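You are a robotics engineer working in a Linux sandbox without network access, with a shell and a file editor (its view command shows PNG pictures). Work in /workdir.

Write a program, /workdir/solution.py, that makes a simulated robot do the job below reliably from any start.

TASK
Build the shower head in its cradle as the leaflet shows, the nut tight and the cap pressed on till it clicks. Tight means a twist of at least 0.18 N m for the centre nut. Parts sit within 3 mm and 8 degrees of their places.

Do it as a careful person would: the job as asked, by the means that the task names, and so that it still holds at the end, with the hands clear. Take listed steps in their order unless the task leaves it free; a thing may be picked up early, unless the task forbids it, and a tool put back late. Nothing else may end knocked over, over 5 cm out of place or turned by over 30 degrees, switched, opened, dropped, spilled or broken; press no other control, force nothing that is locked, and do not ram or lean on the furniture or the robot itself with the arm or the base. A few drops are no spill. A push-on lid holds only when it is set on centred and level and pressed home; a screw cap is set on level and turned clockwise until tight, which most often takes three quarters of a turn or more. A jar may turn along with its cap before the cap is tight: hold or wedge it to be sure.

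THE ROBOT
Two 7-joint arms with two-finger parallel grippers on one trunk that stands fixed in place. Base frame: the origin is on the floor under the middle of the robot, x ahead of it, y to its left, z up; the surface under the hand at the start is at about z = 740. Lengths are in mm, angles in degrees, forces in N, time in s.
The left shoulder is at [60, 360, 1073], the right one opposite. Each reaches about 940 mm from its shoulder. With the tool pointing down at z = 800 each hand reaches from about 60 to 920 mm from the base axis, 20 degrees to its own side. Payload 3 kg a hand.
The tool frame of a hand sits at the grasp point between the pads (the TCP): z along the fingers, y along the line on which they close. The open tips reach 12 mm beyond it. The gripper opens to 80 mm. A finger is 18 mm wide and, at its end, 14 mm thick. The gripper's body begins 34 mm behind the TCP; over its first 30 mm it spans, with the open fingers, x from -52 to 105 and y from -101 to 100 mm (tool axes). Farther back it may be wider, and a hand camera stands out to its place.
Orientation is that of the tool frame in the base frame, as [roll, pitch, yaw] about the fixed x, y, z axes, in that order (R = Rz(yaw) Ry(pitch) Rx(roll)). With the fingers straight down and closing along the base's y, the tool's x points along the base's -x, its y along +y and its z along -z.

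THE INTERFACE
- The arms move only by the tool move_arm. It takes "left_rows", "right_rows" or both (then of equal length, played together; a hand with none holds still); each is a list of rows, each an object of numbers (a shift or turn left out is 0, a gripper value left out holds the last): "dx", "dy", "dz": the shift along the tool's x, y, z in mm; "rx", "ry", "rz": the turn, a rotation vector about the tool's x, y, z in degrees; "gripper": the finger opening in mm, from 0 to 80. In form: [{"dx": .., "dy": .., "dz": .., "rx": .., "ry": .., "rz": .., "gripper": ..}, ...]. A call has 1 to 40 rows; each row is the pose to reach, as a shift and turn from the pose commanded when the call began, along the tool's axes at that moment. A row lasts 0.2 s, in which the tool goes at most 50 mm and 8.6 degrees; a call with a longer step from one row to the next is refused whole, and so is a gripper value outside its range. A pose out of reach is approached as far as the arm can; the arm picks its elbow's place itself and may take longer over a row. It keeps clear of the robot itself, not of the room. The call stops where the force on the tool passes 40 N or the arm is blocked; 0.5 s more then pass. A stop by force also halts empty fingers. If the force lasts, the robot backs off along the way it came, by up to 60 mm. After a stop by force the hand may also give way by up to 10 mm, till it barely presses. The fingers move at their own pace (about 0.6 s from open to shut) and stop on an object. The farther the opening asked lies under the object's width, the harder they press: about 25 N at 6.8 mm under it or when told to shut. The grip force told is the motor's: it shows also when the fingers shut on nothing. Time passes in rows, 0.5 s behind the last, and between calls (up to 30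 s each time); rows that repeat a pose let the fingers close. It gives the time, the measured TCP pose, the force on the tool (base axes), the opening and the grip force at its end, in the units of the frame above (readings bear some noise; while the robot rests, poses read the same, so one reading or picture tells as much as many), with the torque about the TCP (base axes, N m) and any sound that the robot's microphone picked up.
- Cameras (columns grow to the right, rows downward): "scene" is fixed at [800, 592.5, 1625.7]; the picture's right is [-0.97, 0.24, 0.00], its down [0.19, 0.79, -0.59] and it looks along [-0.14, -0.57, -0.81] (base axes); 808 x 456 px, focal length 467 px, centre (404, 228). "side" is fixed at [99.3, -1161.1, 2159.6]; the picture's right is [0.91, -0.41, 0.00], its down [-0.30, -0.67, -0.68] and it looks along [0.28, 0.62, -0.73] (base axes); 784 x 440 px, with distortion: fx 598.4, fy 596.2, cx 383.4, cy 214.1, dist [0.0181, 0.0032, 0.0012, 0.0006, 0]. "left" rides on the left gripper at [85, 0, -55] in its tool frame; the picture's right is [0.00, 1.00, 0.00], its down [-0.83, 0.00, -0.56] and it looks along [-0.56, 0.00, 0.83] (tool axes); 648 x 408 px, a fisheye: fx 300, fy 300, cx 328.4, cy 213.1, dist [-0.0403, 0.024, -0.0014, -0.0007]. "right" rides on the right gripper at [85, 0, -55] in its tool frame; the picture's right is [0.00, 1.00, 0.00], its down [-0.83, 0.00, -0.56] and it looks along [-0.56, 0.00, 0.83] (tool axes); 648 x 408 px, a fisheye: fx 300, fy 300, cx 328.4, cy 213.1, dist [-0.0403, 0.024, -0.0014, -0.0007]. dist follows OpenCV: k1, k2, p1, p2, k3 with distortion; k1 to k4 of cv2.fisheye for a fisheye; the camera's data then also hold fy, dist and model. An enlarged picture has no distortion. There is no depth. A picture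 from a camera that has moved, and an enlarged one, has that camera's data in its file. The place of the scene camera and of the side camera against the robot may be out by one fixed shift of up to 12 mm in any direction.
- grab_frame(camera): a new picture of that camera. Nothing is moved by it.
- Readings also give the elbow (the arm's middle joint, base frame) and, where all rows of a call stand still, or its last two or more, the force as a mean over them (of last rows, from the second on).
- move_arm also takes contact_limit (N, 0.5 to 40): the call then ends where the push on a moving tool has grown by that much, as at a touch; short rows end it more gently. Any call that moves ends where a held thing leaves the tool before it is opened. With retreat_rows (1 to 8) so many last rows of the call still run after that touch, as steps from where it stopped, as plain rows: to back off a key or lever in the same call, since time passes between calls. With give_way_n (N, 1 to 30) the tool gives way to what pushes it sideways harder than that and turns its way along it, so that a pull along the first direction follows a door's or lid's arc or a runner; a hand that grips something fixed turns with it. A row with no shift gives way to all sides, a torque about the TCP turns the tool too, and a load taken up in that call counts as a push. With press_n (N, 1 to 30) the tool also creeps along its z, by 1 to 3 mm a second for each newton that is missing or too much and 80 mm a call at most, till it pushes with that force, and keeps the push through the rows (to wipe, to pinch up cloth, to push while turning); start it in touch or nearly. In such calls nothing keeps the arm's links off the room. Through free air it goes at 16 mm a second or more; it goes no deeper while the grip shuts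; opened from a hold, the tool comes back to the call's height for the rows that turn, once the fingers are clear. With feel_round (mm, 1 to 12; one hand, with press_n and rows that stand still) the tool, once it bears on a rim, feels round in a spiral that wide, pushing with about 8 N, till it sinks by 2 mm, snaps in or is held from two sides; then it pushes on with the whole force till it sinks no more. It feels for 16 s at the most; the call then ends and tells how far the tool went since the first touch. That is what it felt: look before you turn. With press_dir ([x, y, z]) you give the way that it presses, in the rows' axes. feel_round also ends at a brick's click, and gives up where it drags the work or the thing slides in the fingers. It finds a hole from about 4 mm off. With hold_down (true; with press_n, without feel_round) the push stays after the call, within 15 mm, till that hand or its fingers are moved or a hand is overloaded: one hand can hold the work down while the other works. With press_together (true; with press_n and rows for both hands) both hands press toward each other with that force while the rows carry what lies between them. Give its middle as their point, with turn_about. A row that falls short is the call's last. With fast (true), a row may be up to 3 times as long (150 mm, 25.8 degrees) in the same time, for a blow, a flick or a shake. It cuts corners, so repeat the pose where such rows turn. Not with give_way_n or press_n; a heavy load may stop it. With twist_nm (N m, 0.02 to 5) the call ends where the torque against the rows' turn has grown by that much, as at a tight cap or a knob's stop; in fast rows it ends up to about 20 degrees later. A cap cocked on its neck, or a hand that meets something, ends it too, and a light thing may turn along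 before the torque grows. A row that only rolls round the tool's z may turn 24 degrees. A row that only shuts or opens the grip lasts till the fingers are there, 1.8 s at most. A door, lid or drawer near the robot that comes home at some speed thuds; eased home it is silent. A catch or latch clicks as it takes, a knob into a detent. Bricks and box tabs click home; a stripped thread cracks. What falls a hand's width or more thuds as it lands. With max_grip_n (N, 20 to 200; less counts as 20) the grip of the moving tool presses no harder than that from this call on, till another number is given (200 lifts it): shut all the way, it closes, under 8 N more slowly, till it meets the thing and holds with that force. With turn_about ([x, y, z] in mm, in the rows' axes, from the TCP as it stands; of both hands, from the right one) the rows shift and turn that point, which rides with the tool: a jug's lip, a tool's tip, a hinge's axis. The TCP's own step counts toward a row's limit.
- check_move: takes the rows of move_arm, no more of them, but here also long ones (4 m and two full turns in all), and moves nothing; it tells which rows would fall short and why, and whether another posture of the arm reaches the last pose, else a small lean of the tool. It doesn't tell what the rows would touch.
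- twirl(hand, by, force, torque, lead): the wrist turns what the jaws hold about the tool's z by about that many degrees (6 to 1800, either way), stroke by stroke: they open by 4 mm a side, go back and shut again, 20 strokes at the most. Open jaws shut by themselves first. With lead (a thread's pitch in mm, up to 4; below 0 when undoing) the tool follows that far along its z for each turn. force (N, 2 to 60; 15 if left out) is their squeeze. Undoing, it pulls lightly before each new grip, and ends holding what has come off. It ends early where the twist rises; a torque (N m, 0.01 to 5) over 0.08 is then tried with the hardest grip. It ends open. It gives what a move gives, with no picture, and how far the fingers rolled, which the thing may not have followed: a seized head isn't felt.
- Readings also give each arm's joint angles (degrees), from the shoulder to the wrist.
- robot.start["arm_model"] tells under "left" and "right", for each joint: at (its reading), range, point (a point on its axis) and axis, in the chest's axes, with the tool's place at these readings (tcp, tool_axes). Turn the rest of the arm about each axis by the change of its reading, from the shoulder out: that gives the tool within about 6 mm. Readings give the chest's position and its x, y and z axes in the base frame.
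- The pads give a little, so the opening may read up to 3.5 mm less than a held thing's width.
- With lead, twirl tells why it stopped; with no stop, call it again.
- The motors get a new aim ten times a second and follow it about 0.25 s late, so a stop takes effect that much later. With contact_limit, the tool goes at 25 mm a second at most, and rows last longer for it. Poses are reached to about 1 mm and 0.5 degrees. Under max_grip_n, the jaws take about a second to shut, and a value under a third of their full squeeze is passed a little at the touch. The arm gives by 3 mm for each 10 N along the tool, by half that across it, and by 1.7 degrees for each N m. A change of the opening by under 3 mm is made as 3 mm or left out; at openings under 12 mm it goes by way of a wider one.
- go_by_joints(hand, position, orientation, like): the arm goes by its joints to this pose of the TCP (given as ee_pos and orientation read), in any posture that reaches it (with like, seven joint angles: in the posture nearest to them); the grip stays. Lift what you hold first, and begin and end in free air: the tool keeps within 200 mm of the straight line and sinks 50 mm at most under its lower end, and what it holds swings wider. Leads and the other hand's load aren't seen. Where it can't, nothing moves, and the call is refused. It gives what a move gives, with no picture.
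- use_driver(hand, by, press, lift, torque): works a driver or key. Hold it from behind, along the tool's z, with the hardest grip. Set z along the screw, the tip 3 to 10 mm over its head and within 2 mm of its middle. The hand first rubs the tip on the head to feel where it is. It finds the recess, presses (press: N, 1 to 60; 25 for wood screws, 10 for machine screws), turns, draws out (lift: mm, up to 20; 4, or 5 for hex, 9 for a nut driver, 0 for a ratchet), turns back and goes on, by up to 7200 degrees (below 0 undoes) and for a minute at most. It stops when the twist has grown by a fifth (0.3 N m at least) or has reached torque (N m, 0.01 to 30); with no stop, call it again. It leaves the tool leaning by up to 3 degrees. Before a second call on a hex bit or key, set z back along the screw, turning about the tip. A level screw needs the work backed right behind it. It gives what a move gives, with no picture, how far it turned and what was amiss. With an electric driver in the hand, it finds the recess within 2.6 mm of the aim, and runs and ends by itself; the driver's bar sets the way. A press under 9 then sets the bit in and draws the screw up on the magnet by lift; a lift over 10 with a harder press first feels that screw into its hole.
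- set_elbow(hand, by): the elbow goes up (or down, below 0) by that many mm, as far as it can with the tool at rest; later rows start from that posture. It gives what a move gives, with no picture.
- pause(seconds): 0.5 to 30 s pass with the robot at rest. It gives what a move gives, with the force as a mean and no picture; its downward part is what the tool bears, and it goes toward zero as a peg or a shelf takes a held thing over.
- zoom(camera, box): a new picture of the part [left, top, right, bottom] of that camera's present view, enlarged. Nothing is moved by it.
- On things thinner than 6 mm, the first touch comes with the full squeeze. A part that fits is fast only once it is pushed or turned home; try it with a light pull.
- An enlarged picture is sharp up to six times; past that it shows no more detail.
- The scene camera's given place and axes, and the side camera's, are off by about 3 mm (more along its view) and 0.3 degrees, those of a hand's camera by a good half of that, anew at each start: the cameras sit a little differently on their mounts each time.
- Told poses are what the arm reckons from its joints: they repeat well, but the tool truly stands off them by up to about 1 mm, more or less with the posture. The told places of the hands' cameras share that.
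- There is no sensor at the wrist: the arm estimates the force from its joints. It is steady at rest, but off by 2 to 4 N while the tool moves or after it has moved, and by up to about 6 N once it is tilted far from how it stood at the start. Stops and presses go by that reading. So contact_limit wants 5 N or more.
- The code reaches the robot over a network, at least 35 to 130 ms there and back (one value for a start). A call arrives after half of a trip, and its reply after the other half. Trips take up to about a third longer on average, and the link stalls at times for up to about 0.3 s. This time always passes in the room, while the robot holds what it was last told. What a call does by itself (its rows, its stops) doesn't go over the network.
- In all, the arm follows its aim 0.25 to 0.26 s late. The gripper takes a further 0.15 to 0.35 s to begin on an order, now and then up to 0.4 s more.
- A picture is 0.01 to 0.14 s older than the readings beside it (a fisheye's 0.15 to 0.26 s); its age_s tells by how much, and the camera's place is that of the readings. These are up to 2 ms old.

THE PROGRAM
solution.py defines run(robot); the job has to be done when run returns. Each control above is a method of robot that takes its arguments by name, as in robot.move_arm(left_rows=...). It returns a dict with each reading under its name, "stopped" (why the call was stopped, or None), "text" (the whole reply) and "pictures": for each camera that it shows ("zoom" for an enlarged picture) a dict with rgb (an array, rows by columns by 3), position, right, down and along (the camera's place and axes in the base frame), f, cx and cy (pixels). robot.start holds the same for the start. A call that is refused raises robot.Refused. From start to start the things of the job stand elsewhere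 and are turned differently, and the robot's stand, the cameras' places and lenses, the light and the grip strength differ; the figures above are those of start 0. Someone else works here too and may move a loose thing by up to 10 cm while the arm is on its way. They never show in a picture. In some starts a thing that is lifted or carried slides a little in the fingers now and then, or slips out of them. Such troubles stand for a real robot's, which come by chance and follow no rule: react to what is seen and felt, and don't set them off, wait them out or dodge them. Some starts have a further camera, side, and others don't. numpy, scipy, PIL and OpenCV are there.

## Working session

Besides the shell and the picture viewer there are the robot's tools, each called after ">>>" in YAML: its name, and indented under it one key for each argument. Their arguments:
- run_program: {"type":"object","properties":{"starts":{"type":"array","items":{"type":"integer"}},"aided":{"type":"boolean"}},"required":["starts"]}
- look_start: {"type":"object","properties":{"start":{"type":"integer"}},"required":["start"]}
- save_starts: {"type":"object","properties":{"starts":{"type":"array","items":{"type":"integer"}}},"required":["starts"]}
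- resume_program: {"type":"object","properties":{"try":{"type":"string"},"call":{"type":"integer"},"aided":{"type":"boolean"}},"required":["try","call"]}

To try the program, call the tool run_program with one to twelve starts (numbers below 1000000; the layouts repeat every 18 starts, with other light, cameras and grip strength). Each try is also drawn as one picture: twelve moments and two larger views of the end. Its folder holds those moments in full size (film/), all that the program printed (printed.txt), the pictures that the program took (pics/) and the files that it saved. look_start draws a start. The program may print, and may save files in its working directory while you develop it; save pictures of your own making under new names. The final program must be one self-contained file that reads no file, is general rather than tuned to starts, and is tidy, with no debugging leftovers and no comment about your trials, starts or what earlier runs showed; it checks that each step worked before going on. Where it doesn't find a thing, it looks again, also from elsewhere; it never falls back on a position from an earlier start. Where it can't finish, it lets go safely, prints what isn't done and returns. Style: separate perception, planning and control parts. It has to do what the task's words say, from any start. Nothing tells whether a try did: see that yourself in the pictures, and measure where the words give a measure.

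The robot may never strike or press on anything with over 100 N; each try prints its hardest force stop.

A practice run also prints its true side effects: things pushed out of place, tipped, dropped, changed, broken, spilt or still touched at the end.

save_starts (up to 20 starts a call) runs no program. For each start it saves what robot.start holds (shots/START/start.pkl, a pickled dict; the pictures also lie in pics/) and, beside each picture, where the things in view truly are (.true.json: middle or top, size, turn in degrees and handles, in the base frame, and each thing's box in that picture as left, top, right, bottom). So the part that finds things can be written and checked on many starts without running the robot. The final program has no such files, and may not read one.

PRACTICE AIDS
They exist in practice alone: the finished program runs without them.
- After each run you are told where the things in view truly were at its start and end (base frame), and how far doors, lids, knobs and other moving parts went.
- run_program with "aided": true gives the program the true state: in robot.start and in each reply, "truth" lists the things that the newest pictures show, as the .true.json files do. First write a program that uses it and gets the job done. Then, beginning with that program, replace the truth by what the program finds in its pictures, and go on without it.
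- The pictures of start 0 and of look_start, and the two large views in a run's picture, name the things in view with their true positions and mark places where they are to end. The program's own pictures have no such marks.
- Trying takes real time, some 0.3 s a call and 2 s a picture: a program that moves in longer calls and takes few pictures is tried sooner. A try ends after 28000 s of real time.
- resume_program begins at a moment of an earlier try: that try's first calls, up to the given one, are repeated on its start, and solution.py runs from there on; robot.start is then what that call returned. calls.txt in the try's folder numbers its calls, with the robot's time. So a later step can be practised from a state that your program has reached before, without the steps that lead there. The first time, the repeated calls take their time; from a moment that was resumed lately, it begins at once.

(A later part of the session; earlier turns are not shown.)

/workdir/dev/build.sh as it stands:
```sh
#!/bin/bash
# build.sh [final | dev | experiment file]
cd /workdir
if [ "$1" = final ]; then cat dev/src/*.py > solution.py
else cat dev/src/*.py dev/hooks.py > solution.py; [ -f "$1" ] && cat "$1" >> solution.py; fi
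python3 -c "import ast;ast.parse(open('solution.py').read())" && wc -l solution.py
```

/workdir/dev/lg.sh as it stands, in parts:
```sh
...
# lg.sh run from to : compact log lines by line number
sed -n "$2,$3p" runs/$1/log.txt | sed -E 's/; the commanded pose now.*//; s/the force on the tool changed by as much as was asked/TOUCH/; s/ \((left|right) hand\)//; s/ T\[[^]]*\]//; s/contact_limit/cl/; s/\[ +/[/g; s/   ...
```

>>> run_program:
  starts: [406,407,408,409,410,411]
  aided: true

```text
start 406: the program ran to its end; ended at 1171 s after 642 calls; force stops 0; side effects: none; picture: runs/062_start406/film.png
truly, at the start (base frame, mm): white strainer middle [641.0, 101.0, 744.0], turned -19.0 degrees; flow limiter middle [867.0, -30.0, 744.0], turned -170.0 degrees; rubber seal middle [585.0, 95.0, 753.0], turned -90.0 degrees; pod carrier middle [754.0, 147.0, 756.0], turned 92.0 degrees; rain pod middle [730.0, -469.0, 750.0], turned 142.0 degrees; mist pod middle [807.0, -459.0, 750.0], turned -131.0 degrees; rain pod middle [377.0, -339.0, 750.0], turned 171.0 degrees; mist pod middle [336.0, -258.0, 750.0], turned -59.0 degrees; rain pod middle [490.0, -15.0, 750.0], turned -88.0 degrees; mist pod middle [893.0, -469.0, 750.0], turned 14.0 degrees; pulse turbine middle [924.0, -332.0, 745.0], turned -107.0 degrees; spray face middle [782.0, -331.0, 757.0], turned -97.0 degrees; centre nut middle [639.0, 318.0, 746.0], turned -43.0 degrees; trim cap middle [607.0, 239.0, 748.0], turned 121.0 degrees; shower housing middle [650.0, -100.0, 796.0], turned -90.0 degrees
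truly, at the end (base frame, mm): white strainer middle [651.0, -100.0, 793.0], turned -28.0 degrees; flow limiter middle [651.0, -101.0, 802.0], turned -165.0 degrees; rubber seal middle [651.0, -101.0, 804.0], turned -145.0 degrees; pod carrier middle [650.0, -101.0, 814.0], turned 90.0 degrees; rain pod middle [673.0, -62.0, 821.0], turned 177.0 degrees; mist pod middle [696.0, -101.0, 821.0], turned -100.0 degrees; rain pod middle [605.0, -102.0, 821.0], turned -165.0 degrees; mist pod middle [627.0, -62.0, 821.0], turned -31.0 degrees; rain pod middle [674.0, -141.0, 821.0], turned -119.0 degrees; mist pod middle [628.0, -142.0, 821.0], turned 74.0 degrees; pulse turbine middle [650.0, -101.0, 816.0], turned 166.0 degrees; spray face middle [651.0, -101.0, 825.0], turned -90.0 degrees; centre nut middle [651.0, -101.0, 841.0], turned 38.0 degrees; trim cap middle [651.0, -101.0, 844.0], turned 98.0 degrees
The shower head is built.

start 407: the program ran to its end; ended at 1041 s after 593 calls; force stops 0; side effects: none; picture: runs/062_start407/film.png
truly, at the start (base frame, mm): white strainer middle [409.0, -50.0, 744.0], turned -7.0 degrees; flow limiter middle [517.0, -145.0, 744.0], turned -53.0 degrees; rubber seal middle [585.0, 198.0, 753.0], turned -91.0 degrees; pod carrier middle [765.0, 195.0, 757.0], turned -90.0 degrees; rain pod middle [588.0, -304.0, 750.0], turned -17.0 degrees; mist pod middle [513.0, -89.0, 750.0], turned 123.0 degrees; rain pod middle [358.0, -365.0, 750.0], turned -128.0 degrees; mist pod middle [478.0, -318.0, 750.0], turned -176.0 degrees; rain pod middle [613.0, -209.0, 750.0], turned 112.0 degrees; mist pod middle [507.0, -404.0, 750.0], turned -70.0 degrees; pulse turbine middle [694.0, -360.0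, 745.0], turned -175.0 degrees; spray face middle [759.0, -272.0, 757.0], turned 28.0 degrees; centre nut middle [596.0, 335.0, 746.0], turned -5.0 degrees; trim cap middle [843.0, 318.0, 748.0], turned -60.0 degrees; shower housing middle [650.0, 0.0, 796.0], turned -90.0 degrees
truly, at the end (base frame, mm): white strainer middle [650.0, 0.0, 793.0], turned -30.0 degrees; flow limiter middle [650.0, 0.0, 802.0], turned -49.0 degrees; rubber seal middle [649.0, 0.0, 804.0], turned -89.0 degrees; pod carrier middle [650.0, -1.0, 814.0], turned -90.0 degrees; rain pod middle [672.0, 39.0, 821.0], turned 9.0 degrees; mist pod middle [626.0, -40.0, 821.0], turned 111.0 degrees; rain pod middle [604.0, 0.0, 821.0], turned -66.0 degrees; mist pod middle [627.0, 39.0, 821.0], turned -157.0 degrees; rain pod middle [672.0, -41.0, 821.0], turned 125.0 degrees; mist pod middle [695.0, -1.0, 821.0], turned -46.0 degrees; pulse turbine middle [649.0, -1.0, 816.0], turned -156.0 degrees; spray face middle [649.0, 0.0, 825.0], turned 30.0 degrees; centre nut middle [650.0, 0.0, 841.0], turned 84.0 degrees; trim cap middle [650.0, 0.0, 843.0], turned -88.0 degrees
Trying again: the fingers didn't close on the strainer.
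Trying again: the strainer slipped out of the right hand.
Trying again: the seal slipped out of the left hand.
The shower head is built.

start 408: the program ran to its end; ended at 1140 s after 614 calls; force stops 0; side effects: none; picture: runs/062_start408/film.png
truly, at the start (base frame, mm): white strainer middle [567.0, 55.0, 744.0], turned -84.0 degrees; flow limiter middle [634.0, 43.0, 744.0], turned 117.0 degrees; rubber seal middle [685.0, 195.0, 753.0], turned -90.0 degrees; pod carrier middle [865.0, 195.0, 757.0], turned -90.0 degrees; rain pod middle [880.0, -48.0, 750.0], turned 8.0 degrees; mist pod middle [578.0, -408.0, 750.0], turned 105.0 degrees; rain pod middle [662.0, -157.0, 750.0], turned 143.0 degrees; mist pod middle [725.0, -401.0, 750.0], turned -136.0 degrees; rain pod middle [633.0, -100.0, 750.0], turned 177.0 degrees; mist pod middle [482.0, -63.0, 750.0], turned 156.0 degrees; pulse turbine middle [746.0, -262.0, 745.0], turned -97.0 degrees; spray face middle [912.0, -304.0, 755.0], turned 20.0 degrees; centre nut middle [838.0, 430.0, 746.0], turned -2.0 degrees; trim cap middle [569.0, 394.0, 748.0], turned 126.0 degrees; shower housing middle [750.0, 0.0, 796.0], turned -90.0 degrees
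truly, at the end (base frame, mm): white strainer middle [750.0, 0.0, 793.0], turned -81.0 degrees; flow limiter middle [750.0, -1.0, 802.0], turned -126.0 degrees; rubber seal middle [750.0, -1.0, 804.0], turned -165.0 degrees; pod carrier middle [749.0, -1.0, 814.0], turned -152.0 degrees; rain pod middle [770.0, -42.0, 821.0], turned 88.0 degrees; mist pod middle [795.0, -3.0, 821.0], turned 124.0 degrees; rain pod middle [774.0, 39.0, 821.0], turned 149.0 degrees; mist pod middle [728.0, 40.0, 821.0], turned -89.0 degrees; rain pod middle [704.0, 1.0, 821.0], turned 173.0 degrees; mist pod middle [725.0, -40.0, 821.0], turned 158.0 degrees; pulse turbine middle [750.0, -1.0, 816.0], turned -94.0 degrees; spray face middle [749.0, 0.0, 825.0], turned 88.0 degrees; centre nut middle [750.0, -1.0, 841.0], turned 84.0 degrees; trim cap middle [750.0, -1.0, 844.0], turned 96.0 degrees
Trying again: the pod carrier slipped out of the left hand.
The shower head is built.

start 409: the program ran to its end; ended at 1072 s after 598 calls; force stops 0; side effects: none; picture: runs/062_start409/film.png
truly, at the start (base frame, mm): white strainer middle [782.0, 20.0, 744.0], turned -132.0 degrees; flow limiter middle [497.0, 93.0, 744.0], turned -111.0 degrees; rubber seal middle [585.0, 245.0, 753.0], turned -90.0 degrees; pod carrier middle [765.0, 245.0, 757.0], turned -90.0 degrees; rain pod middle [517.0, -19.0, 750.0], turned -93.0 degrees; mist pod middle [821.0, -64.0, 750.0], turned 99.0 degrees; rain pod middle [643.0, -162.0, 750.0], turned -35.0 degrees; mist pod middle [802.0, 96.0, 750.0], turned 95.0 degrees; rain pod middle [588.0, -217.0, 750.0], turned 161.0 degrees; mist pod middle [387.0, -6.0, 750.0], turned 118.0 degrees; pulse turbine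 middle [505.0, -252.0, 745.0], turned 41.0 degrees; spray face middle [858.0, -305.0, 750.0], turned 91.0 degrees; centre nut middle [531.0, 406.0, 746.0], turned -20.0 degrees; trim cap middle [650.0, 376.0, 748.0], turned 46.0 degrees; shower housing middle [650.0, 50.0, 796.0], turned -90.0 degrees
truly, at the end (base frame, mm): white strainer middle [650.0, 49.0, 793.0], turned 152.0 degrees; flow limiter middle [650.0, 49.0, 802.0], turned -123.0 degrees; rubber seal middle [650.0, 50.0, 804.0], turned -36.0 degrees; pod carrier middle [650.0, 49.0, 814.0], turned -90.0 degrees; rain pod middle [673.0, 8.0, 821.0], turned -94.0 degrees; mist pod middle [627.0, 9.0, 821.0], turned 123.0 degrees; rain pod middle [604.0, 49.0, 821.0], turned -21.0 degrees; mist pod middle [627.0, 88.0, 821.0], turned 47.0 degrees; rain pod middle [673.0, 88.0, 821.0], turned -178.0 degrees; mist pod middle [695.0, 48.0, 821.0], turned 96.0 degrees; pulse turbine middle [650.0, 49.0, 816.0], turned 42.0 degrees; spray face middle [651.0, 49.0, 825.0], turned 90.0 degrees; centre nut middle [650.0, 49.0, 841.0], turned 63.0 degrees; trim cap middle [650.0, 49.0, 843.0], turned 15.0 degrees
Trying again: the fingers didn't close on the rain pod.
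The shower head is built.

start 410: the program ran to its end; ended at 990 s after 526 calls; force stops 0; side effects: none; picture: runs/062_start410/film.png
truly, at the start (base frame, mm): white strainer middle [474.0, 78.0, 744.0], turned 1.0 degrees; flow limiter middle [411.0, 39.0, 744.0], turned -79.0 degrees; rubber seal middle [585.0, 295.0, 753.0], turned -90.0 degrees; pod carrier middle [765.0, 295.0, 757.0], turned -90.0 degrees; rain pod middle [648.0, -20.0, 750.0], turned 115.0 degrees; mist pod middle [565.0, -62.0, 750.0], turned 112.0 degrees; rain pod middle [586.0, -138.0, 750.0], turned 117.0 degrees; mist pod middle [579.0, -199.0, 750.0], turned -111.0 degrees; rain pod middle [653.0, -275.0, 750.0], turned 96.0 degrees; mist pod middle [477.0, -224.0, 750.0], turned -57.0 degrees; pulse turbine middle [658.0, -127.0, 745.0], turned 37.0 degrees; spray face middle [796.0, -156.0, 755.0], turned 95.0 degrees; centre nut middle [704.0, 425.0, 746.0], turned -167.0 degrees; trim cap middle [813.0, 461.0, 748.0], turned -125.0 degrees; shower housing middle [650.0, 100.0, 796.0], turned -90.0 degrees
truly, at the end (base frame, mm): white strainer middle [649.0, 100.0, 793.0], turned -20.0 degrees; flow limiter middle [650.0, 99.0, 802.0], turned -59.0 degrees; rubber seal middle [650.0, 99.0, 804.0], turned -66.0 degrees; pod carrier middle [650.0, 99.0, 814.0], turned -90.0 degrees; rain pod middle [673.0, 60.0, 821.0], turned 147.0 degrees; mist pod middle [627.0, 59.0, 821.0], turned 118.0 degrees; rain pod middle [605.0, 98.0, 821.0], turned 121.0 degrees; mist pod middle [628.0, 138.0, 821.0], turned -106.0 degrees; rain pod middle [673.0, 139.0, 821.0], turned 126.0 degrees; mist pod middle [696.0, 99.0, 821.0], turned -42.0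 degrees; pulse turbine middle [650.0, 99.0, 816.0], turned 72.0 degrees; spray face middle [650.0, 100.0, 825.0], turned 90.0 degrees; centre nut middle [650.0, 100.0, 841.0], turned -78.0 degrees; trim cap middle [650.0, 100.0, 843.0], turned -158.0 degrees
The shower head is built.

start 411: the program ran to its end; ended at 1260 s after 712 calls; force stops 0; side effects: none; picture: runs/062_start411/film.png
truly, at the start (base frame, mm): white strainer middle [845.0, -405.0, 744.0], turned -15.0 degrees; flow limiter middle [491.0, -6.0, 744.0], turned 3.0 degrees; rubber seal middle [635.0, 95.0, 753.0], turned -90.0 degrees; pod carrier middle [536.0, 328.0, 747.0], turned -115.0 degrees; rain pod middle [564.0, -138.0, 750.0], turned -162.0 degrees; mist pod middle [825.0, -127.0, 750.0], turned -37.0 degrees; rain pod middle [556.0, -397.0, 750.0], turned -103.0 degrees; mist pod middle [444.0, -260.0, 750.0], turned -36.0 degrees; rain pod middle [674.0, -261.0, 750.0], turned -120.0 degrees; mist pod middle [647.0, -375.0, 750.0], turned 62.0 degrees; pulse turbine middle [700.0, -447.0, 745.0], turned 4.0 degrees; spray face middle [845.0, -485.0, 754.0], turned 124.0 degrees; centre nut middle [820.0, -38.0, 746.0], turned 30.0 degrees; trim cap middle [818.0, 280.0, 748.0], turned 164.0 degrees; shower housing middle [700.0, -100.0, 796.0], turned -90.0 degrees
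truly, at the end (base frame, mm): white strainer middle [700.0, -99.0, 793.0], turned 10.0 degrees; flow limiter middle [700.0, -99.0, 802.0], turned -13.0 degrees; rubber seal middle [701.0, -99.0, 804.0], turned 173.0 degrees; pod carrier middle [700.0, -99.0, 814.0], turned -151.0 degrees; rain pod middle [722.0, -139.0, 821.0], turned -116.0 degrees; mist pod middle [676.0, -138.0, 821.0], turned -45.0 degrees; rain pod middle [722.0, -59.0, 821.0], turned -76.0 degrees; mist pod middle [676.0, -59.0, 821.0], turned -30.0 degrees; rain pod middle [653.0, -99.0, 821.0], turned -105.0 degrees; mist pod middle [745.0, -99.0, 821.0], turned 86.0 degrees; pulse turbine middle [699.0, -98.0, 816.0], turned 27.0 degrees; spray face middle [700.0, -99.0, 825.0], turned -151.0 degrees; centre nut middle [700.0, -99.0, 841.0], turned -100.0 degrees; trim cap middle [700.0, -99.0, 843.0], turned 136.0 degrees
The shower head is built.
```

```bash
cd /workdir; for s in 407 409; do echo == $s; grep -B14 -m1 "didn't close" runs/062_start$s/log.txt | sed -E 's/ F\[[^]]*\] T\[[^]]*\]//' | cut -c1-190; done; for s in 406 407 408 409 410 411; do echo "$s OOR $(grep -c 'out of reach' runs/062_start$s/log.txt) tilts: $(grep TRUE runs/062_start$s/log.txt | grep -v pod\ \\[ | awk '{a[$3 $4]=$NF} END{for(k in a) printf "%s ", a[k]}')"; done; dev/build.sh dev
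```

```text
== 407
   loose [('spray fac', 759, -273, 758), ('seal', 584, 197, 751), ('pod carri', 763, 194, 758), ('strainer', 408, -50, 745), ('flow limi', 516, -146, 745), ('rain pod', 358, -366, 751), ('ra
>> bring_in strainer  [call 62]
>> gather   [call 62]
>> fetch strainer  [call 62]
>> choose strainer  [call 62]
<< choose grasp(strainer@[408.   -50.   740.87] tilt 0.0 yaw 0.0 R yaw 84 lean -0 open 44 cost 5.5)
>> take grasp(strainer@[408.   -50.   740.87] tilt 0.0 yaw 0.0 R yaw 84 lean -0 open 44 cost 5.5)   [call 62]
#63 t=108.5 R  n=27 g=44.0  -> [410.3, -50.7, 812.7] [-180.0, -0.2, -96.2] w=44.1 gf=0.1 J[-5,23,41,141,-37,26,-16] 
   fit32 #64 strainer [409.11 -49.94 741.06] tilt 0.0 yaw -0.0 sup 0.92 n 170 (moved [1.11 0.06 0.19])
   TRUE #65 white strainer [327.0, -106.0, 744.0] yaw -9.0 tilt 0
#65 t=109.9 R  n=3 g=  -> [409.5, -49.6, 784.3] [180.0, -0.2, -96.1] w=44.1 gf=0.0 J[0,28,35,139,-43,23,-11] 
#66 t=112.3 R  n=9 g= {'contact_limit': 7.0} -> [409.7, -49.3, 756.0] [180.0, -0.2, -96.2] w=44.1 gf=0.1 J[4,32,30,137,-48,21,-8] 
#67 t=113.8 R  n=2 g=0.0 {'max_grip_n': 30.0} -> [409.8, -49.5, 756.1] [-179.8, 0.0, -96.1] w=0.0 gf=18.1 J[5,32,29,137,-48,20,-7] 
#68 t=114.6 R  n=1 g=  -> [409.8, -49.5, 756.1] [-179.8, 0.0, -96.1] w=0.0 gf=17.9 J[5,32,29,137,-48,20,-7] 
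!! TROUBLE in take: the fingers didn't close on the strainer
== 409
<< is_seated True
>> bring_in rain pod300  [call 231]
>> gather   [call 231]
>> fetch rain pod300  [call 231]
>> choose rain pod300  [call 231]
<< choose grasp(rain pod@[516.   -18.   740.48] tilt 0.0 yaw 0.0 R yaw 66 lean -0 open 34 cost 7.3)
>> take grasp(rain pod@[516.   -18.   740.48] tilt 0.0 yaw 0.0 R yaw 66 lean -0 open 34 cost 7.3)   [call 231]
#232 t=417.9 R  n=15 g=33.6  -> [516.2, -18.4, 823.9] [-179.9, 0.0, -113.9] w=34.1 gf=0.1 J[14,29,22,122,-20,32,-16] 
   fit81 #233 rain pod [516.55 -18.94 741.1 ] tilt 0.2 yaw -0.0 sup 0.85 n 186 (moved [ 0.55 -0.94  0.62])
   TRUE #234 rain pod [531.0, -70.0, 750.0] yaw -92.0 tilt 0
#234 t=419.3 R  n=3 g=  -> [516.6, -19.0, 792.6] [-179.9, 0.0, -113.9] w=34.1 gf=0.1 J[14,33,21,121,-24,30,-13] 
#235 t=421.9 R  n=10 g= {'contact_limit': 7.0} -> [516.0, -18.5, 764.3] [-179.9, 0.0, -113.9] w=34.1 gf=0.1 J[16,37,19,120,-26,27,-12] 
#236 t=423.7 R  n=2 g=0.0 {'max_grip_n': 30.0} -> [516.0, -18.5, 764.3] [-179.9, 0.0, -113.9] w=0.0 gf=29.0 J[16,37,19,120,-26,27,-12] 
#237 t=424.4 R  n=1 g=  -> [516.0, -18.5, 764.3] [-179.9, 0.0, -113.9] w=0.0 gf=28.7 J[16,37,19,120,-26,27,-12] 
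!! TROUBLE in take: the fingers didn't close on the rain pod
406 OOR 0 tilts: 0 0 0 0 0 0 0 0 0 0 
407 OOR 0 tilts: 0 0 0 0 0 0 0 0 0 0 
408 OOR 0 tilts: 0 0 0 0 0 0 0 0 0 0 
409 OOR 0 tilts: 0 0 0 0 0 0 0 0 0 0 
410 OOR 0 tilts: 0 0 0 0 0 0 0 0 0 0 
411 OOR 0 tilts: 0 0 0 0 0 0 0 0 0 0 
2376 solution.py
```

>>> run_program:
  starts: [412,413,414,415,416,417]
  aided: true

```text
start 412: the program ran to its end; ended at 1387 s after 725 calls; force stops 0; side effects: none; picture: runs/063_start412/film.png
truly, at the start (base frame, mm): white strainer middle [585.0, -294.0, 744.0], turned -76.0 degrees; flow limiter middle [858.0, 29.0, 744.0], turned -74.0 degrees; rubber seal middle [635.0, 145.0, 753.0], turned -90.0 degrees; pod carrier middle [828.0, 179.0, 757.0], turned 119.0 degrees; rain pod middle [402.0, -229.0, 750.0], turned 148.0 degrees; mist pod middle [831.0, -55.0, 750.0], turned -61.0 degrees; rain pod middle [689.0, -216.0, 750.0], turned -116.0 degrees; mist pod middle [560.0, 3.0, 750.0], turned 57.0 degrees; rain pod middle [793.0, -172.0, 750.0], turned 79.0 degrees; mist pod middle [564.0, -53.0, 750.0], turned -139.0 degrees; pulse turbine middle [592.0, -480.0, 745.0], turned -73.0 degrees; spray face middle [757.0, -491.0, 750.0], turned -29.0 degrees; centre nut middle [530.0, 299.0, 746.0], turned 19.0 degrees; trim cap middle [701.0, 340.0, 748.0], turned 139.0 degrees; shower housing middle [700.0, -50.0, 796.0], turned -90.0 degrees
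truly, at the end (base frame, mm): white strainer middle [700.0, -50.0, 793.0], turned -61.0 degrees; rubber seal middle [700.0, -49.0, 804.0], turned -34.0 degrees; pod carrier middle [699.0, -50.0, 814.0], turned 89.0 degrees; rain pod middle [723.0, -10.0, 821.0], turned 154.0 degrees; mist pod middle [745.0, -50.0, 821.0], turned 30.0 degrees; rain pod middle [653.0, -49.0, 821.0], turned -107.0 degrees; mist pod middle [677.0, -9.0, 821.0], turned 31.0 degrees; rain pod middle [721.0, -90.0, 821.0], turned 55.0 degrees; mist pod middle [676.0, -89.0, 821.0], turned -111.0 degrees; pulse turbine middle [699.0, -49.0, 816.0], turned -43.0 degrees; spray face middle [700.0, -49.0, 825.0], turned -31.0 degrees; centre nut middle [700.0, -49.0, 841.0], turned 110.0 degrees; trim cap middle [700.0, -49.0, 843.0], turned 110.0 degrees
Trying again: the fingers didn't close on the mist pod.
The shower head is built.

start 413: the program ran to its end; ended at 1243 s after 662 calls; force stops 0; side effects: none; picture: runs/063_start413/film.png
truly, at the start (base frame, mm): white strainer middle [604.0, -471.0, 744.0], turned 143.0 degrees; flow limiter middle [830.0, -23.0, 744.0], turned 65.0 degrees; rubber seal middle [635.0, 145.0, 753.0], turned -90.0 degrees; pod carrier middle [812.0, 127.0, 757.0], turned 2.0 degrees; rain pod middle [617.0, -368.0, 750.0], turned -22.0 degrees; mist pod middle [526.0, -356.0, 750.0], turned -82.0 degrees; rain pod middle [560.0, -284.0, 750.0], turned -65.0 degrees; mist pod middle [728.0, -342.0, 750.0], turned -2.0 degrees; rain pod middle [680.0, -405.0, 750.0], turned -33.0 degrees; mist pod middle [616.0, -175.0, 750.0], turned -142.0 degrees; pulse turbine middle [684.0, -231.0, 745.0], turned -50.0 degrees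; spray face middle [869.0, -374.0, 750.0], turned 86.0 degrees; centre nut middle [639.0, 290.0, 746.0], turned -167.0 degrees; trim cap middle [740.0, 330.0, 748.0], turned 61.0 degrees; shower housing middle [700.0, -50.0, 796.0], turned -90.0 degrees
truly, at the end (base frame, mm): white strainer middle [700.0, -51.0, 793.0], turned 177.0 degrees; pod carrier middle [700.0, -51.0, 814.0], turned -30.0 degrees; rain pod middle [655.0, -51.0, 821.0], turned 6.0 degrees; mist pod middle [746.0, -51.0, 821.0], turned -61.0 degrees; rain pod middle [722.0, -91.0, 821.0], turned -53.0 degrees; mist pod middle [677.0, -11.0, 821.0], turned 10.0 degrees; rain pod middle [723.0, -12.0, 821.0], turned -6.0 degrees; mist pod middle [677.0, -91.0, 821.0], turned -144.0 degrees; spray face middle [700.0, -50.0, 825.0], turned 150.0 degrees; centre nut middle [700.0, -51.0, 841.0], turned -102.0 degrees; trim cap middle [700.0, -51.0, 843.0], turned 31.0 degrees
Trying again: the centre nut slipped out of the left hand.
The shower head is built.

start 414: the program ran to its end; ended at 942 s after 535 calls; force stops 0; side effects: none; picture: runs/063_start414/film.png
truly, at the start (base frame, mm): white strainer middle [442.0, -160.0, 744.0], turned -35.0 degrees; flow limiter middle [535.0, -279.0, 744.0], turned 124.0 degrees; rubber seal middle [585.0, 195.0, 753.0], turned -90.0 degrees; pod carrier middle [769.0, 183.0, 757.0], turned 177.0 degrees; rain pod middle [633.0, -140.0, 750.0], turned -41.0 degrees; mist pod middle [695.0, -151.0, 750.0], turned 25.0 degrees; rain pod middle [529.0, -50.0, 750.0], turned -95.0 degrees; mist pod middle [799.0, -56.0, 750.0], turned -168.0 degrees; rain pod middle [534.0, -179.0, 750.0], turned -86.0 degrees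; mist pod middle [854.0, -237.0, 750.0], turned -92.0 degrees; pulse turbine middle [500.0, -365.0, 745.0], turned -149.0 degrees; spray face middle [710.0, -369.0, 750.0], turned 166.0 degrees; centre nut middle [481.0, 69.0, 746.0], turned -39.0 degrees; trim cap middle [734.0, 359.0, 748.0], turned -24.0 degrees; shower housing middle [650.0, 0.0, 796.0], turned -90.0 degrees
truly, at the end (base frame, mm): white strainer middle [649.0, -1.0, 793.0], turned -31.0 degrees; flow limiter middle [649.0, -1.0, 802.0], turned 149.0 degrees; rubber seal middle [649.0, -1.0, 804.0], turned -73.0 degrees; pod carrier middle [649.0, -1.0, 814.0], turned 149.0 degrees; rain pod middle [603.0, 0.0, 821.0], turned -1.0 degrees; mist pod middle [696.0, -2.0, 821.0], turned 24.0 degrees; rain pod middle [672.0, -41.0, 821.0], turned 169.0 degrees; mist pod middle [626.0, -41.0, 821.0], turned 125.0 degrees; rain pod middle [673.0, 38.0, 821.0], turned -74.0 degrees; mist pod middle [627.0, 39.0, 821.0], turned -52.0 degrees; pulse turbine middle [649.0, -1.0, 816.0], turned -133.0 degrees; spray face middle [650.0, 0.0, 825.0], turned -151.0 degrees; centre nut middle [649.0, -1.0, 841.0], turned 78.0 degrees; trim cap middle [650.0, -1.0, 844.0], turned -52.0 degrees
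The shower head is built.

start 415: the program ran to its end; ended at 1290 s after 701 calls; force stops 0; side effects: none; picture: runs/063_start415/film.png
truly, at the start (base frame, mm): white strainer middle [513.0, 79.0, 744.0], turned -133.0 degrees; flow limiter middle [862.0, 55.0, 744.0], turned 107.0 degrees; rubber seal middle [585.0, 195.0, 753.0], turned -90.0 degrees; pod carrier middle [749.0, 291.0, 759.0], turned -90.0 degrees; rain pod middle [631.0, -188.0, 750.0], turned 95.0 degrees; mist pod middle [557.0, -328.0, 750.0], turned -21.0 degrees; rain pod middle [558.0, -446.0, 750.0], turned -66.0 degrees; mist pod middle [484.0, -216.0, 750.0], turned -108.0 degrees; rain pod middle [784.0, 8.0, 750.0], turned -40.0 degrees; mist pod middle [521.0, -97.0, 750.0], turned -112.0 degrees; pulse turbine middle [889.0, -362.0, 745.0], turned -94.0 degrees; spray face middle [761.0, -263.0, 758.0], turned 97.0 degrees; trim cap middle [573.0, 379.0, 748.0], turned -136.0 degrees; shower housing middle [650.0, 0.0, 796.0], turned -90.0 degrees
truly, at the end (base frame, mm): white strainer middle [651.0, -1.0, 793.0], turned -138.0 degrees; flow limiter middle [651.0, -1.0, 802.0], turned 174.0 degrees; rubber seal middle [651.0, -1.0, 804.0], turned 3.0 degrees; pod carrier middle [651.0, 0.0, 814.0], turned -90.0 degrees; rain pod middle [605.0, -1.0, 821.0], turned 102.0 degrees; mist pod middle [697.0, -1.0, 821.0], turned 1.0 degrees; rain pod middle [674.0, 39.0, 821.0], turned -30.0 degrees; mist pod middle [628.0, 39.0, 821.0], turned -92.0 degrees; rain pod middle [674.0, -40.0, 821.0], turned -30.0 degrees; mist pod middle [628.0, -41.0, 821.0], turned -123.0 degrees; pulse turbine middle [652.0, -1.0, 816.0], turned -34.0 degrees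; spray face middle [651.0, 0.0, 825.0], turned 90.0 degrees; centre nut middle [651.0, -1.0, 841.0], turned -54.0 degrees; trim cap middle [651.0, -1.0, 843.0], turned -172.0 degrees
Trying again: the left hand fell short of its goal.
Trying again: the rain pod isn't where it was seen.
The shower head is built.

start 416: the program ran to its end; ended at 1064 s after 550 calls; force stops 0; side effects: none; picture: runs/063_start416/film.png
truly, at the start (base frame, mm): white strainer middle [446.0, 105.0, 744.0], turned -146.0 degrees; flow limiter middle [474.0, -266.0, 744.0], turned 49.0 degrees; rubber seal middle [585.0, 245.0, 753.0], turned -90.0 degrees; pod carrier middle [629.0, 434.0, 747.0], turned -12.0 degrees; rain pod middle [623.0, -63.0, 750.0], turned 2.0 degrees; mist pod middle [380.0, -64.0, 750.0], turned -56.0 degrees; rain pod middle [517.0, -16.0, 750.0], turned -180.0 degrees; mist pod middle [799.0, 35.0, 750.0], turned 22.0 degrees; rain pod middle [536.0, -92.0, 750.0], turned 87.0 degrees; mist pod middle [732.0, -62.0, 750.0], turned -167.0 degrees; pulse turbine middle [802.0, -60.0, 745.0], turned 177.0 degrees; spray face middle [677.0, -332.0, 750.0], turned 154.0 degrees; centre nut middle [532.0, 30.0, 746.0], turned 10.0 degrees; trim cap middle [760.0, 339.0, 748.0], turned 2.0 degrees; shower housing middle [650.0, 50.0, 796.0], turned -90.0 degrees
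truly, at the end (base frame, mm): white strainer middle [649.0, 50.0, 793.0], turned -141.0 degrees; flow limiter middle [649.0, 50.0, 802.0], turned 70.0 degrees; rubber seal middle [650.0, 49.0, 804.0], turned -68.0 degrees; pod carrier middle [650.0, 50.0, 814.0], turned -29.0 degrees; rain pod middle [673.0, 10.0, 821.0], turned 55.0 degrees; mist pod middle [695.0, 50.0, 821.0], turned -60.0 degrees; rain pod middle [604.0, 49.0, 821.0], turned -174.0 degrees; mist pod middle [627.0, 10.0, 821.0], turned 114.0 degrees; rain pod middle [672.0, 89.0, 821.0], turned 98.0 degrees; mist pod middle [626.0, 89.0, 821.0], turned 167.0 degrees; pulse turbine middle [649.0, 50.0, 816.0], turned -146.0 degrees; spray face middle [649.0, 51.0, 825.0], turned 150.0 degrees; centre nut middle [650.0, 50.0, 841.0], turned 129.0 degrees; trim cap middle [650.0, 50.0, 843.0], turned -22.0 degrees
The shower head is built.

start 417: the program ran to its end; ended at 1003 s after 562 calls; force stops 0; side effects: none; picture: runs/063_start417/film.png
truly, at the start (base frame, mm): white strainer middle [819.0, -40.0, 744.0], turned -58.0 degrees; flow limiter middle [615.0, -166.0, 744.0], turned 70.0 degrees; rubber seal middle [585.0, 195.0, 753.0], turned -90.0 degrees; pod carrier middle [765.0, 195.0, 757.0], turned -90.0 degrees; rain pod middle [462.0, -309.0, 750.0], turned 161.0 degrees; mist pod middle [516.0, -429.0, 750.0], turned 17.0 degrees; rain pod middle [538.0, -127.0, 750.0], turned -49.0 degrees; mist pod middle [595.0, -408.0, 750.0], turned 124.0 degrees; rain pod middle [459.0, -190.0, 750.0], turned -110.0 degrees; mist pod middle [833.0, -387.0, 750.0], turned -84.0 degrees; pulse turbine middle [601.0, -256.0, 745.0], turned -149.0 degrees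; spray face middle [676.0, -229.0, 760.0], turned -109.0 degrees; centre nut middle [760.0, 333.0, 746.0], turned -166.0 degrees; trim cap middle [690.0, 332.0, 748.0], turned 27.0 degrees; shower housing middle [650.0, 0.0, 796.0], turned -90.0 degrees
truly, at the end (base frame, mm): white strainer middle [651.0, 0.0, 793.0], turned -5.0 degrees; flow limiter middle [651.0, 1.0, 802.0], turned 81.0 degrees; rubber seal middle [651.0, 1.0, 804.0], turned -72.0 degrees; pod carrier middle [651.0, 0.0, 814.0], turned -90.0 degrees; rain pod middle [674.0, 40.0, 821.0], turned -175.0 degrees; mist pod middle [697.0, 0.0, 821.0], turned 57.0 degrees; rain pod middle [674.0, -40.0, 821.0], turned -50.0 degrees; mist pod middle [628.0, 40.0, 821.0], turned 172.0 degrees; rain pod middle [605.0, 0.0, 821.0], turned -88.0 degrees; mist pod middle [628.0, -40.0, 821.0], turned -40.0 degrees; pulse turbine middle [651.0, 0.0, 816.0], turned -144.0 degrees; spray face middle [651.0, 1.0, 825.0], turned -150.0 degrees; centre nut middle [651.0, 1.0, 841.0], turned -79.0 degrees; trim cap middle [651.0, 0.0, 844.0], turned -1.0 degrees
The shower head is built.
```

```bash
cd /workdir; grep -v "fit[0-9]" runs/063_start415/log.txt | grep -B22 -A22 -m1 "fell short" | sed -E 's/ T\[[^]]*\]//' | cut -c1-330; grep -B8 -A3 -m1 "isn't where" runs/063_start415/log.txt | cut -c1-200;  for s in 412 413 414 415 416 417; do echo "$s OOR $(grep -c 'out of reach' runs/063_start$s/log.txt) $(grep TRUE runs/063_start$s/log.txt | grep -v pod\ \\[ | awk '{a[$3 $4]=$7 "/" $NF} END{for(k in a) printf "%s ", a[k]}')"; done
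```

```text
#102 t=177.5 R  n=4 g=80.0  -> [734.8, -330.2, 1041.3] [180.0, 0.0, 179.9] F[0.8, -0.5, -2.1] w=79.9 gf=0.0 J[-23,27,31,90,-15,67,11] 
#104 t=179.8 R  n=8 g=80.0  -> [734.6, -59.9, 1040.5] [180.0, 0.1, 179.9] F[1.9, -0.1, -2.5] w=79.9 gf=0.1 J[3,42,33,68,-22,76,34] 
#106 t=181.3 R  n=4 g=80.0  -> [644.2, -59.8, 1041.1] [179.9, -18.1, -179.9] F[1.8, 0.2, -1.6] w=79.9 gf=0.0 J[0,37,36,74,-11,90,34] 
#108 t=183.1 R  n=6 g=80.0  -> [476.0, -60.2, 1039.3] [-180.0, -18.0, -179.9] F[2.7, 0.7, -2.0] w=79.9 gf=0.1 J[-11,6,44,116,6,75,32] 
#110 t=186.0 R  n=11 g=  -> [398.8, -399.6, 1021.0] [180.0, 0.1, -180.0] F[1.0, 1.8, -1.0] w=79.9 gf=0.1 J[-23,-35,17,159,12,56,-16] 
>> update   [call 110]
   loose [('spray fac', 761, -263, 757), ('seal', 435, 338, 744), ('pod carri', 747, 292, 758), ('strainer', 512, 80, 745), ('flow limi', 808, 106, 744), ('rain pod', 630, -188, 750), ('rain pod', 558, -446, 750), ('rain pod', 782, 8, 750), ('mist pod', 520, -96, 750), ('mist pod', 484, -216, 750), ('mist pod', 558, -328, 750), 
>> take grasp(seal@[435.16 338.23 740.96] tilt 0.6 yaw 0.0 L yaw -186 lean -0 open 17 cost 1.0)   [call 110]
#111 t=219.0 L  n=22 g=16.69999999999999  -> [436.2, 407.0, 879.3] [-179.3, 0.1, 24.9] F[0.2, 0.1, 0.3] w=17.0 gf=0.0 J[54,-12,-66,159,-25,29,-144] 
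#112 t=221.2 L  n=8 g=16.69999999999999  -> [442.7, 406.9, 849.6] [-179.3, 0.0, -5.7] F[0.3, -1.1, -1.6] w=17.0 gf=0.0 J[89,-6,-100,158,-19,21,-179] 
#114 t=223.0 L  n=5 g=  -> [442.8, 407.3, 782.7] [-179.9, -0.3, -6.2] F[0.8, -0.7, 0.1] w=17.0 gf=0.1 J[122,-22,-141,153,-55,17,-153] 
#115 t=225.4 L  n=9 g= {'contact_limit': 7.0} -> [443.1, 407.6, 754.6] [179.7, -0.2, -6.2] F[-0.1, -1.6, 0.3] w=17.0 gf=0.1 J[122,-29,-143,149,-68,18,-144] 
   TRUE #116 rubber seal [438.0, 338.0, 743.0] yaw 55.0 tilt 0
#116 t=227.5 L  n=2 g=0.0 {'max_grip_n': 30.0} -> [443.1, 407.6, 754.6] [179.6, -0.2, -6.2] F[0.7, -1.0, 0.0] w=5.4 gf=27.7 J[122,-29,-143,149,-68,18,-144] 
#117 t=228.2 L  n=1 g=  -> [443.1, 407.6, 754.6] [179.6, -0.2, -6.2] F[0.7, -0.9, 0.1] w=5.4 gf=27.5 J[122,-29,-143,149,-68,18,-144] 
   TRUE #118 rubber seal [438.0, 338.0, 758.0] yaw 55.0 tilt 0
#118 t=229.4 L  n=3 g=  -> [443.1, 407.5, 769.0] [179.7, -0.2, -6.2] F[-0.2, -1.5, -1.3] w=5.4 gf=27.8 J[119,-27,-139,150,-64,19,-147] 
<< take grasp(seal@[435.37 338.28 741.44] tilt 0.2 yaw -0.0 L yaw -186 lean -0 open 17 cost 1.0)
   TRUE #119 rubber seal [794.0, 54.0, 851.0] yaw 75.0 tilt 7
#119 t=235.6 L  n=31 g=  -> [776.2, 120.0, 871.2] [-173.9, 0.1, 14.2] F[0.5, -1.2, -0.6] w=5.4 gf=27.3 J[164,-89,-90,60,-92,96,-122] left hand out of reach, approached as far as the arm can: row 27 (row 27: joint 1 at its end (1 is at the shoulder); short by 16.0 mm and 1.0 degrees)
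   TRUE #120 rubber seal [795.0, 56.0, 886.0] yaw 75.0 tilt 6
#120 t=236.6 L  n=24 g=  -> [775.9, 121.4, 906.0] [-174.3, -0.3, 14.6] F[0.3, -1.7, -1.2] w=5.4 gf=27.0 J[163,-84,-92,61,-87,96,-121] left hand out of reach, approached as far as the arm can: row 2 (row 2: joint 1 at its end (1 is at the shoulder); short by 34.0 mm and 0.0 degrees)
!! TROUBLE in gather: the left hand fell short of its goal
   TRUE #121 rubber seal [795.0, 57.0, 902.0] yaw 75.0 tilt 7
#121 t=237.3 L  n=23 g=  -> [776.3, 123.3, 921.7] [-174.2, -0.3, 14.7] F[0.1, -1.6, -1.2] w=5.4 gf=27.3 J[163,-83,-91,60,-86,97,-122] left hand out of reach, approached as far as the arm can: row 1 (row 1: joint 1 at its end (1 is at the shoulder); short by 18.0 mm and 0.0 degrees)
   TRUE #122 rubber seal [398.0, 469.0, 1008.0] yaw -119.0 tilt 1
#122 t=242.8 L go_by_joints n= g= {'position': [400.2403751446519, 399.739187163184, 1019.8877068770306], 'orientation': [180.0, 0.0, 180.0], 'like': [0, -30, 0, 155, 0, 55, 0]} -> [400.0, 399.7, 1019.6] [180.0, 0.0, -179.8] F[0.2, -1.4, -0.3] w=5.4 gf=27.4 J[-3,-34,-4,159,-3,55,-4] 
>> clear_hands   [call 122]
>> let_go   [call 122]
>> put_aside   [call 122]
   TRUE #123 rubber seal [523.0, 513.0, 772.0] yaw -141.0 tilt 1
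#123 t=247.5 L  n=20 g=  -> [499.2, 448.0, 783.7] [179.8, -0.1, 158.6] F[-0.3, -1.9, -0.9] w=5.4 gf=27.2 J[-5,20,-5,146,6,14,-37] 
>> measure_load   [call 123]
<< measure_load True
   load [ 2.28 69.07 14.13] [-0.71 -0.11 -0.  ]
   TRUE #125 rubber seal [525.0, 514.0, 762.0] yaw -141.0 tilt 0
#125 t=248.6 L  n=2 g=  -> [501.1, 448.3, 772.8] [179.3, -0.1, 158.6] F[-0.4, -0.6, -0.7] w=5.4 gf=27.3 J[-5,22,-5,145,6,13,-37] 
   TRUE #126 rubber seal [525.0, 514.0, 743.0] yaw -140.0 tilt 0
#126 t=250.8 L  n=8 g= {'contact_limit': 7.0} -> [501.8, 448.6, 754.2] [179.3, -0.2, 159.1] F[1.3, -0.5, -0.8] w=5.4 gf=27.5 J[-5,26,-4,144,7,11,-37] 
#127 t=252.4 L  n=3 g=16.69999999999999  -> [501.7, 448.6, 754.2] [179.4, -0.2, 159.1] F[1.2, -0.6, -0.8] w=16.5 gf=0.1 J[-5,26,-4,144,7,11,-37] 
#128 t=253.5 L  n=3 g=  -> [501.6, 448.4, 783.8] [179.3, -0.1, 159.0] F[0.3, -0.7, -1.3] w=16.5 gf=0.1 J[-4,20,-6,146,6,14,-36] 
#129 t=255.7 L  n=8 g=  -> [501.3, 448.0, 900.1] [179.3, -0.1, 159.0] F[0.6, -1.2, -0.7] w=16.5 gf=0.1 J[-2,1,-9,147,-1,32,-31] 
#130 t=257.4 L  n=6 g=  -> [400.0, 400.3, 1019.4] [179.7, 0.2, -179.9] F[0.0, -0.8, -1.7] w=16.5 gf=0.0 J[-4,-34,-3,159,-2,54,-5] 
>> inspect strainer 0  [call 130]
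#131 t=264.9 L  n=30 g=80.0  -> [633.1, 15.1, 916.9] [180.0, 0.2, 143.4] F[-0.3, -0.7, -0.5] w=79.9 gf=0.1 J[19,31,14,99,-9,51,0] 
>> choose rain pod60  [call 293]
<< choose grasp(rain pod@[ 558.   -446.    740.14] tilt 0.0 yaw 0.0 R yaw 36 lean -0 open 34 cost -2.1)
>> take grasp(rain pod@[ 558.   -446.    740.14] tilt 0.0 yaw 0.0 R yaw 36 lean -0 open 34 cost -2.1)   [call 293]
#294 t=562.2 L  n=14 g=  -> [400.8, 400.5, 1020.2] [-180.0, 0.1, 180.0] F[2.3, -1.6, -0.6] T[0.06, 0.27, 0.24] w=79.7 gf=0.1 J[9,-35,-16,159,-11,55,2] 
   TRUE #295 rain pod [484.0, -442.0, 750.0] yaw -71.0 tilt 0
#295 t=567.5 R  n=19 g=33.6  -> [558.3, -445.7, 823.3] [-179.6, -0.4, -144.0] F[1.7, 1.5, -1.1] T[-0.18, 0.21, 0.19] w=34.0 gf=0.0 J[-13,19,3,136,-4,25,-43] 
   fit109 #296 rain pod [ 558.66 -446.54  740.14] tilt 0.0 yaw -0.0 sup 0.00 n 188 (moved [ 0.66 -0.54 -0.  ])
   fit110 #296 rain pod [ 560.62 -445.94  740.16] tilt 0.0 yaw 0.0 sup 0.00 n 187 (moved [2.62 0.06 0.01])
!! TROUBLE in take: the rain pod isn't where it was seen
!! TROUBLE in fetch: the rain pod isn't where it was seen
>> clear_hands   [call 296]
>> let_go   [call 296]
412 OOR 0 796.0]/0 793.0]/0 843.0]/0 841.0]/0 825.0]/0 816.0]/0 yaw/0 814.0]/0 802.0]/0 804.0]/0 
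413 OOR 0 796.0]/0 793.0]/0 843.0]/0 841.0]/0 825.0]/0 yaw/0 816.0]/0 814.0]/0 802.0]/0 804.0]/0 
414 OOR 0 796.0]/0 793.0]/0 844.0]/0 841.0]/0 825.0]/0 816.0]/0 814.0]/0 802.0]/0 yaw/0 804.0]/0 
415 OOR 3 796.0]/0 793.0]/0 843.0]/0 841.0]/0 825.0]/0 816.0]/0 814.0]/0 802.0]/0 yaw/0 804.0]/0 
416 OOR 0 795.0]/0 793.0]/0 yaw/0 843.0]/0 841.0]/0 825.0]/0 816.0]/0 814.0]/0 802.0]/0 804.0]/0 
417 OOR 0 796.0]/0 793.0]/0 yaw/0 844.0]/0 841.0]/0 825.0]/0 816.0]/0 814.0]/0 802.0]/0 804.0]/0 
```

```bash
cd /workdir; ls; cat dev/build.sh; wc -l dev/src/*.py
```

```text
dev
log.txt
pics
runs
shots
solution.py
start0
view
#!/bin/bash
# build.sh [final | dev | experiment file]
cd /workdir
if [ "$1" = final ]; then cat dev/src/*.py > solution.py
else cat dev/src/*.py dev/hooks.py > solution.py; [ -f "$1" ] && cat "$1" >> solution.py; fi
python3 -c "import ast;ast.parse(open('solution.py').read())" && wc -l solution.py
   111 dev/src/10_base.py
   222 dev/src/20_models.py
   191 dev/src/30_fit.py
    23 dev/src/35_calib.py
   218 dev/src/40_detect.py
    85 dev/src/45_stray.py
    82 dev/src/50_plan.py
   506 dev/src/55_grasp.py
   234 dev/src/60_control.py
   567 dev/src/70_job.py
  2239 total
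```

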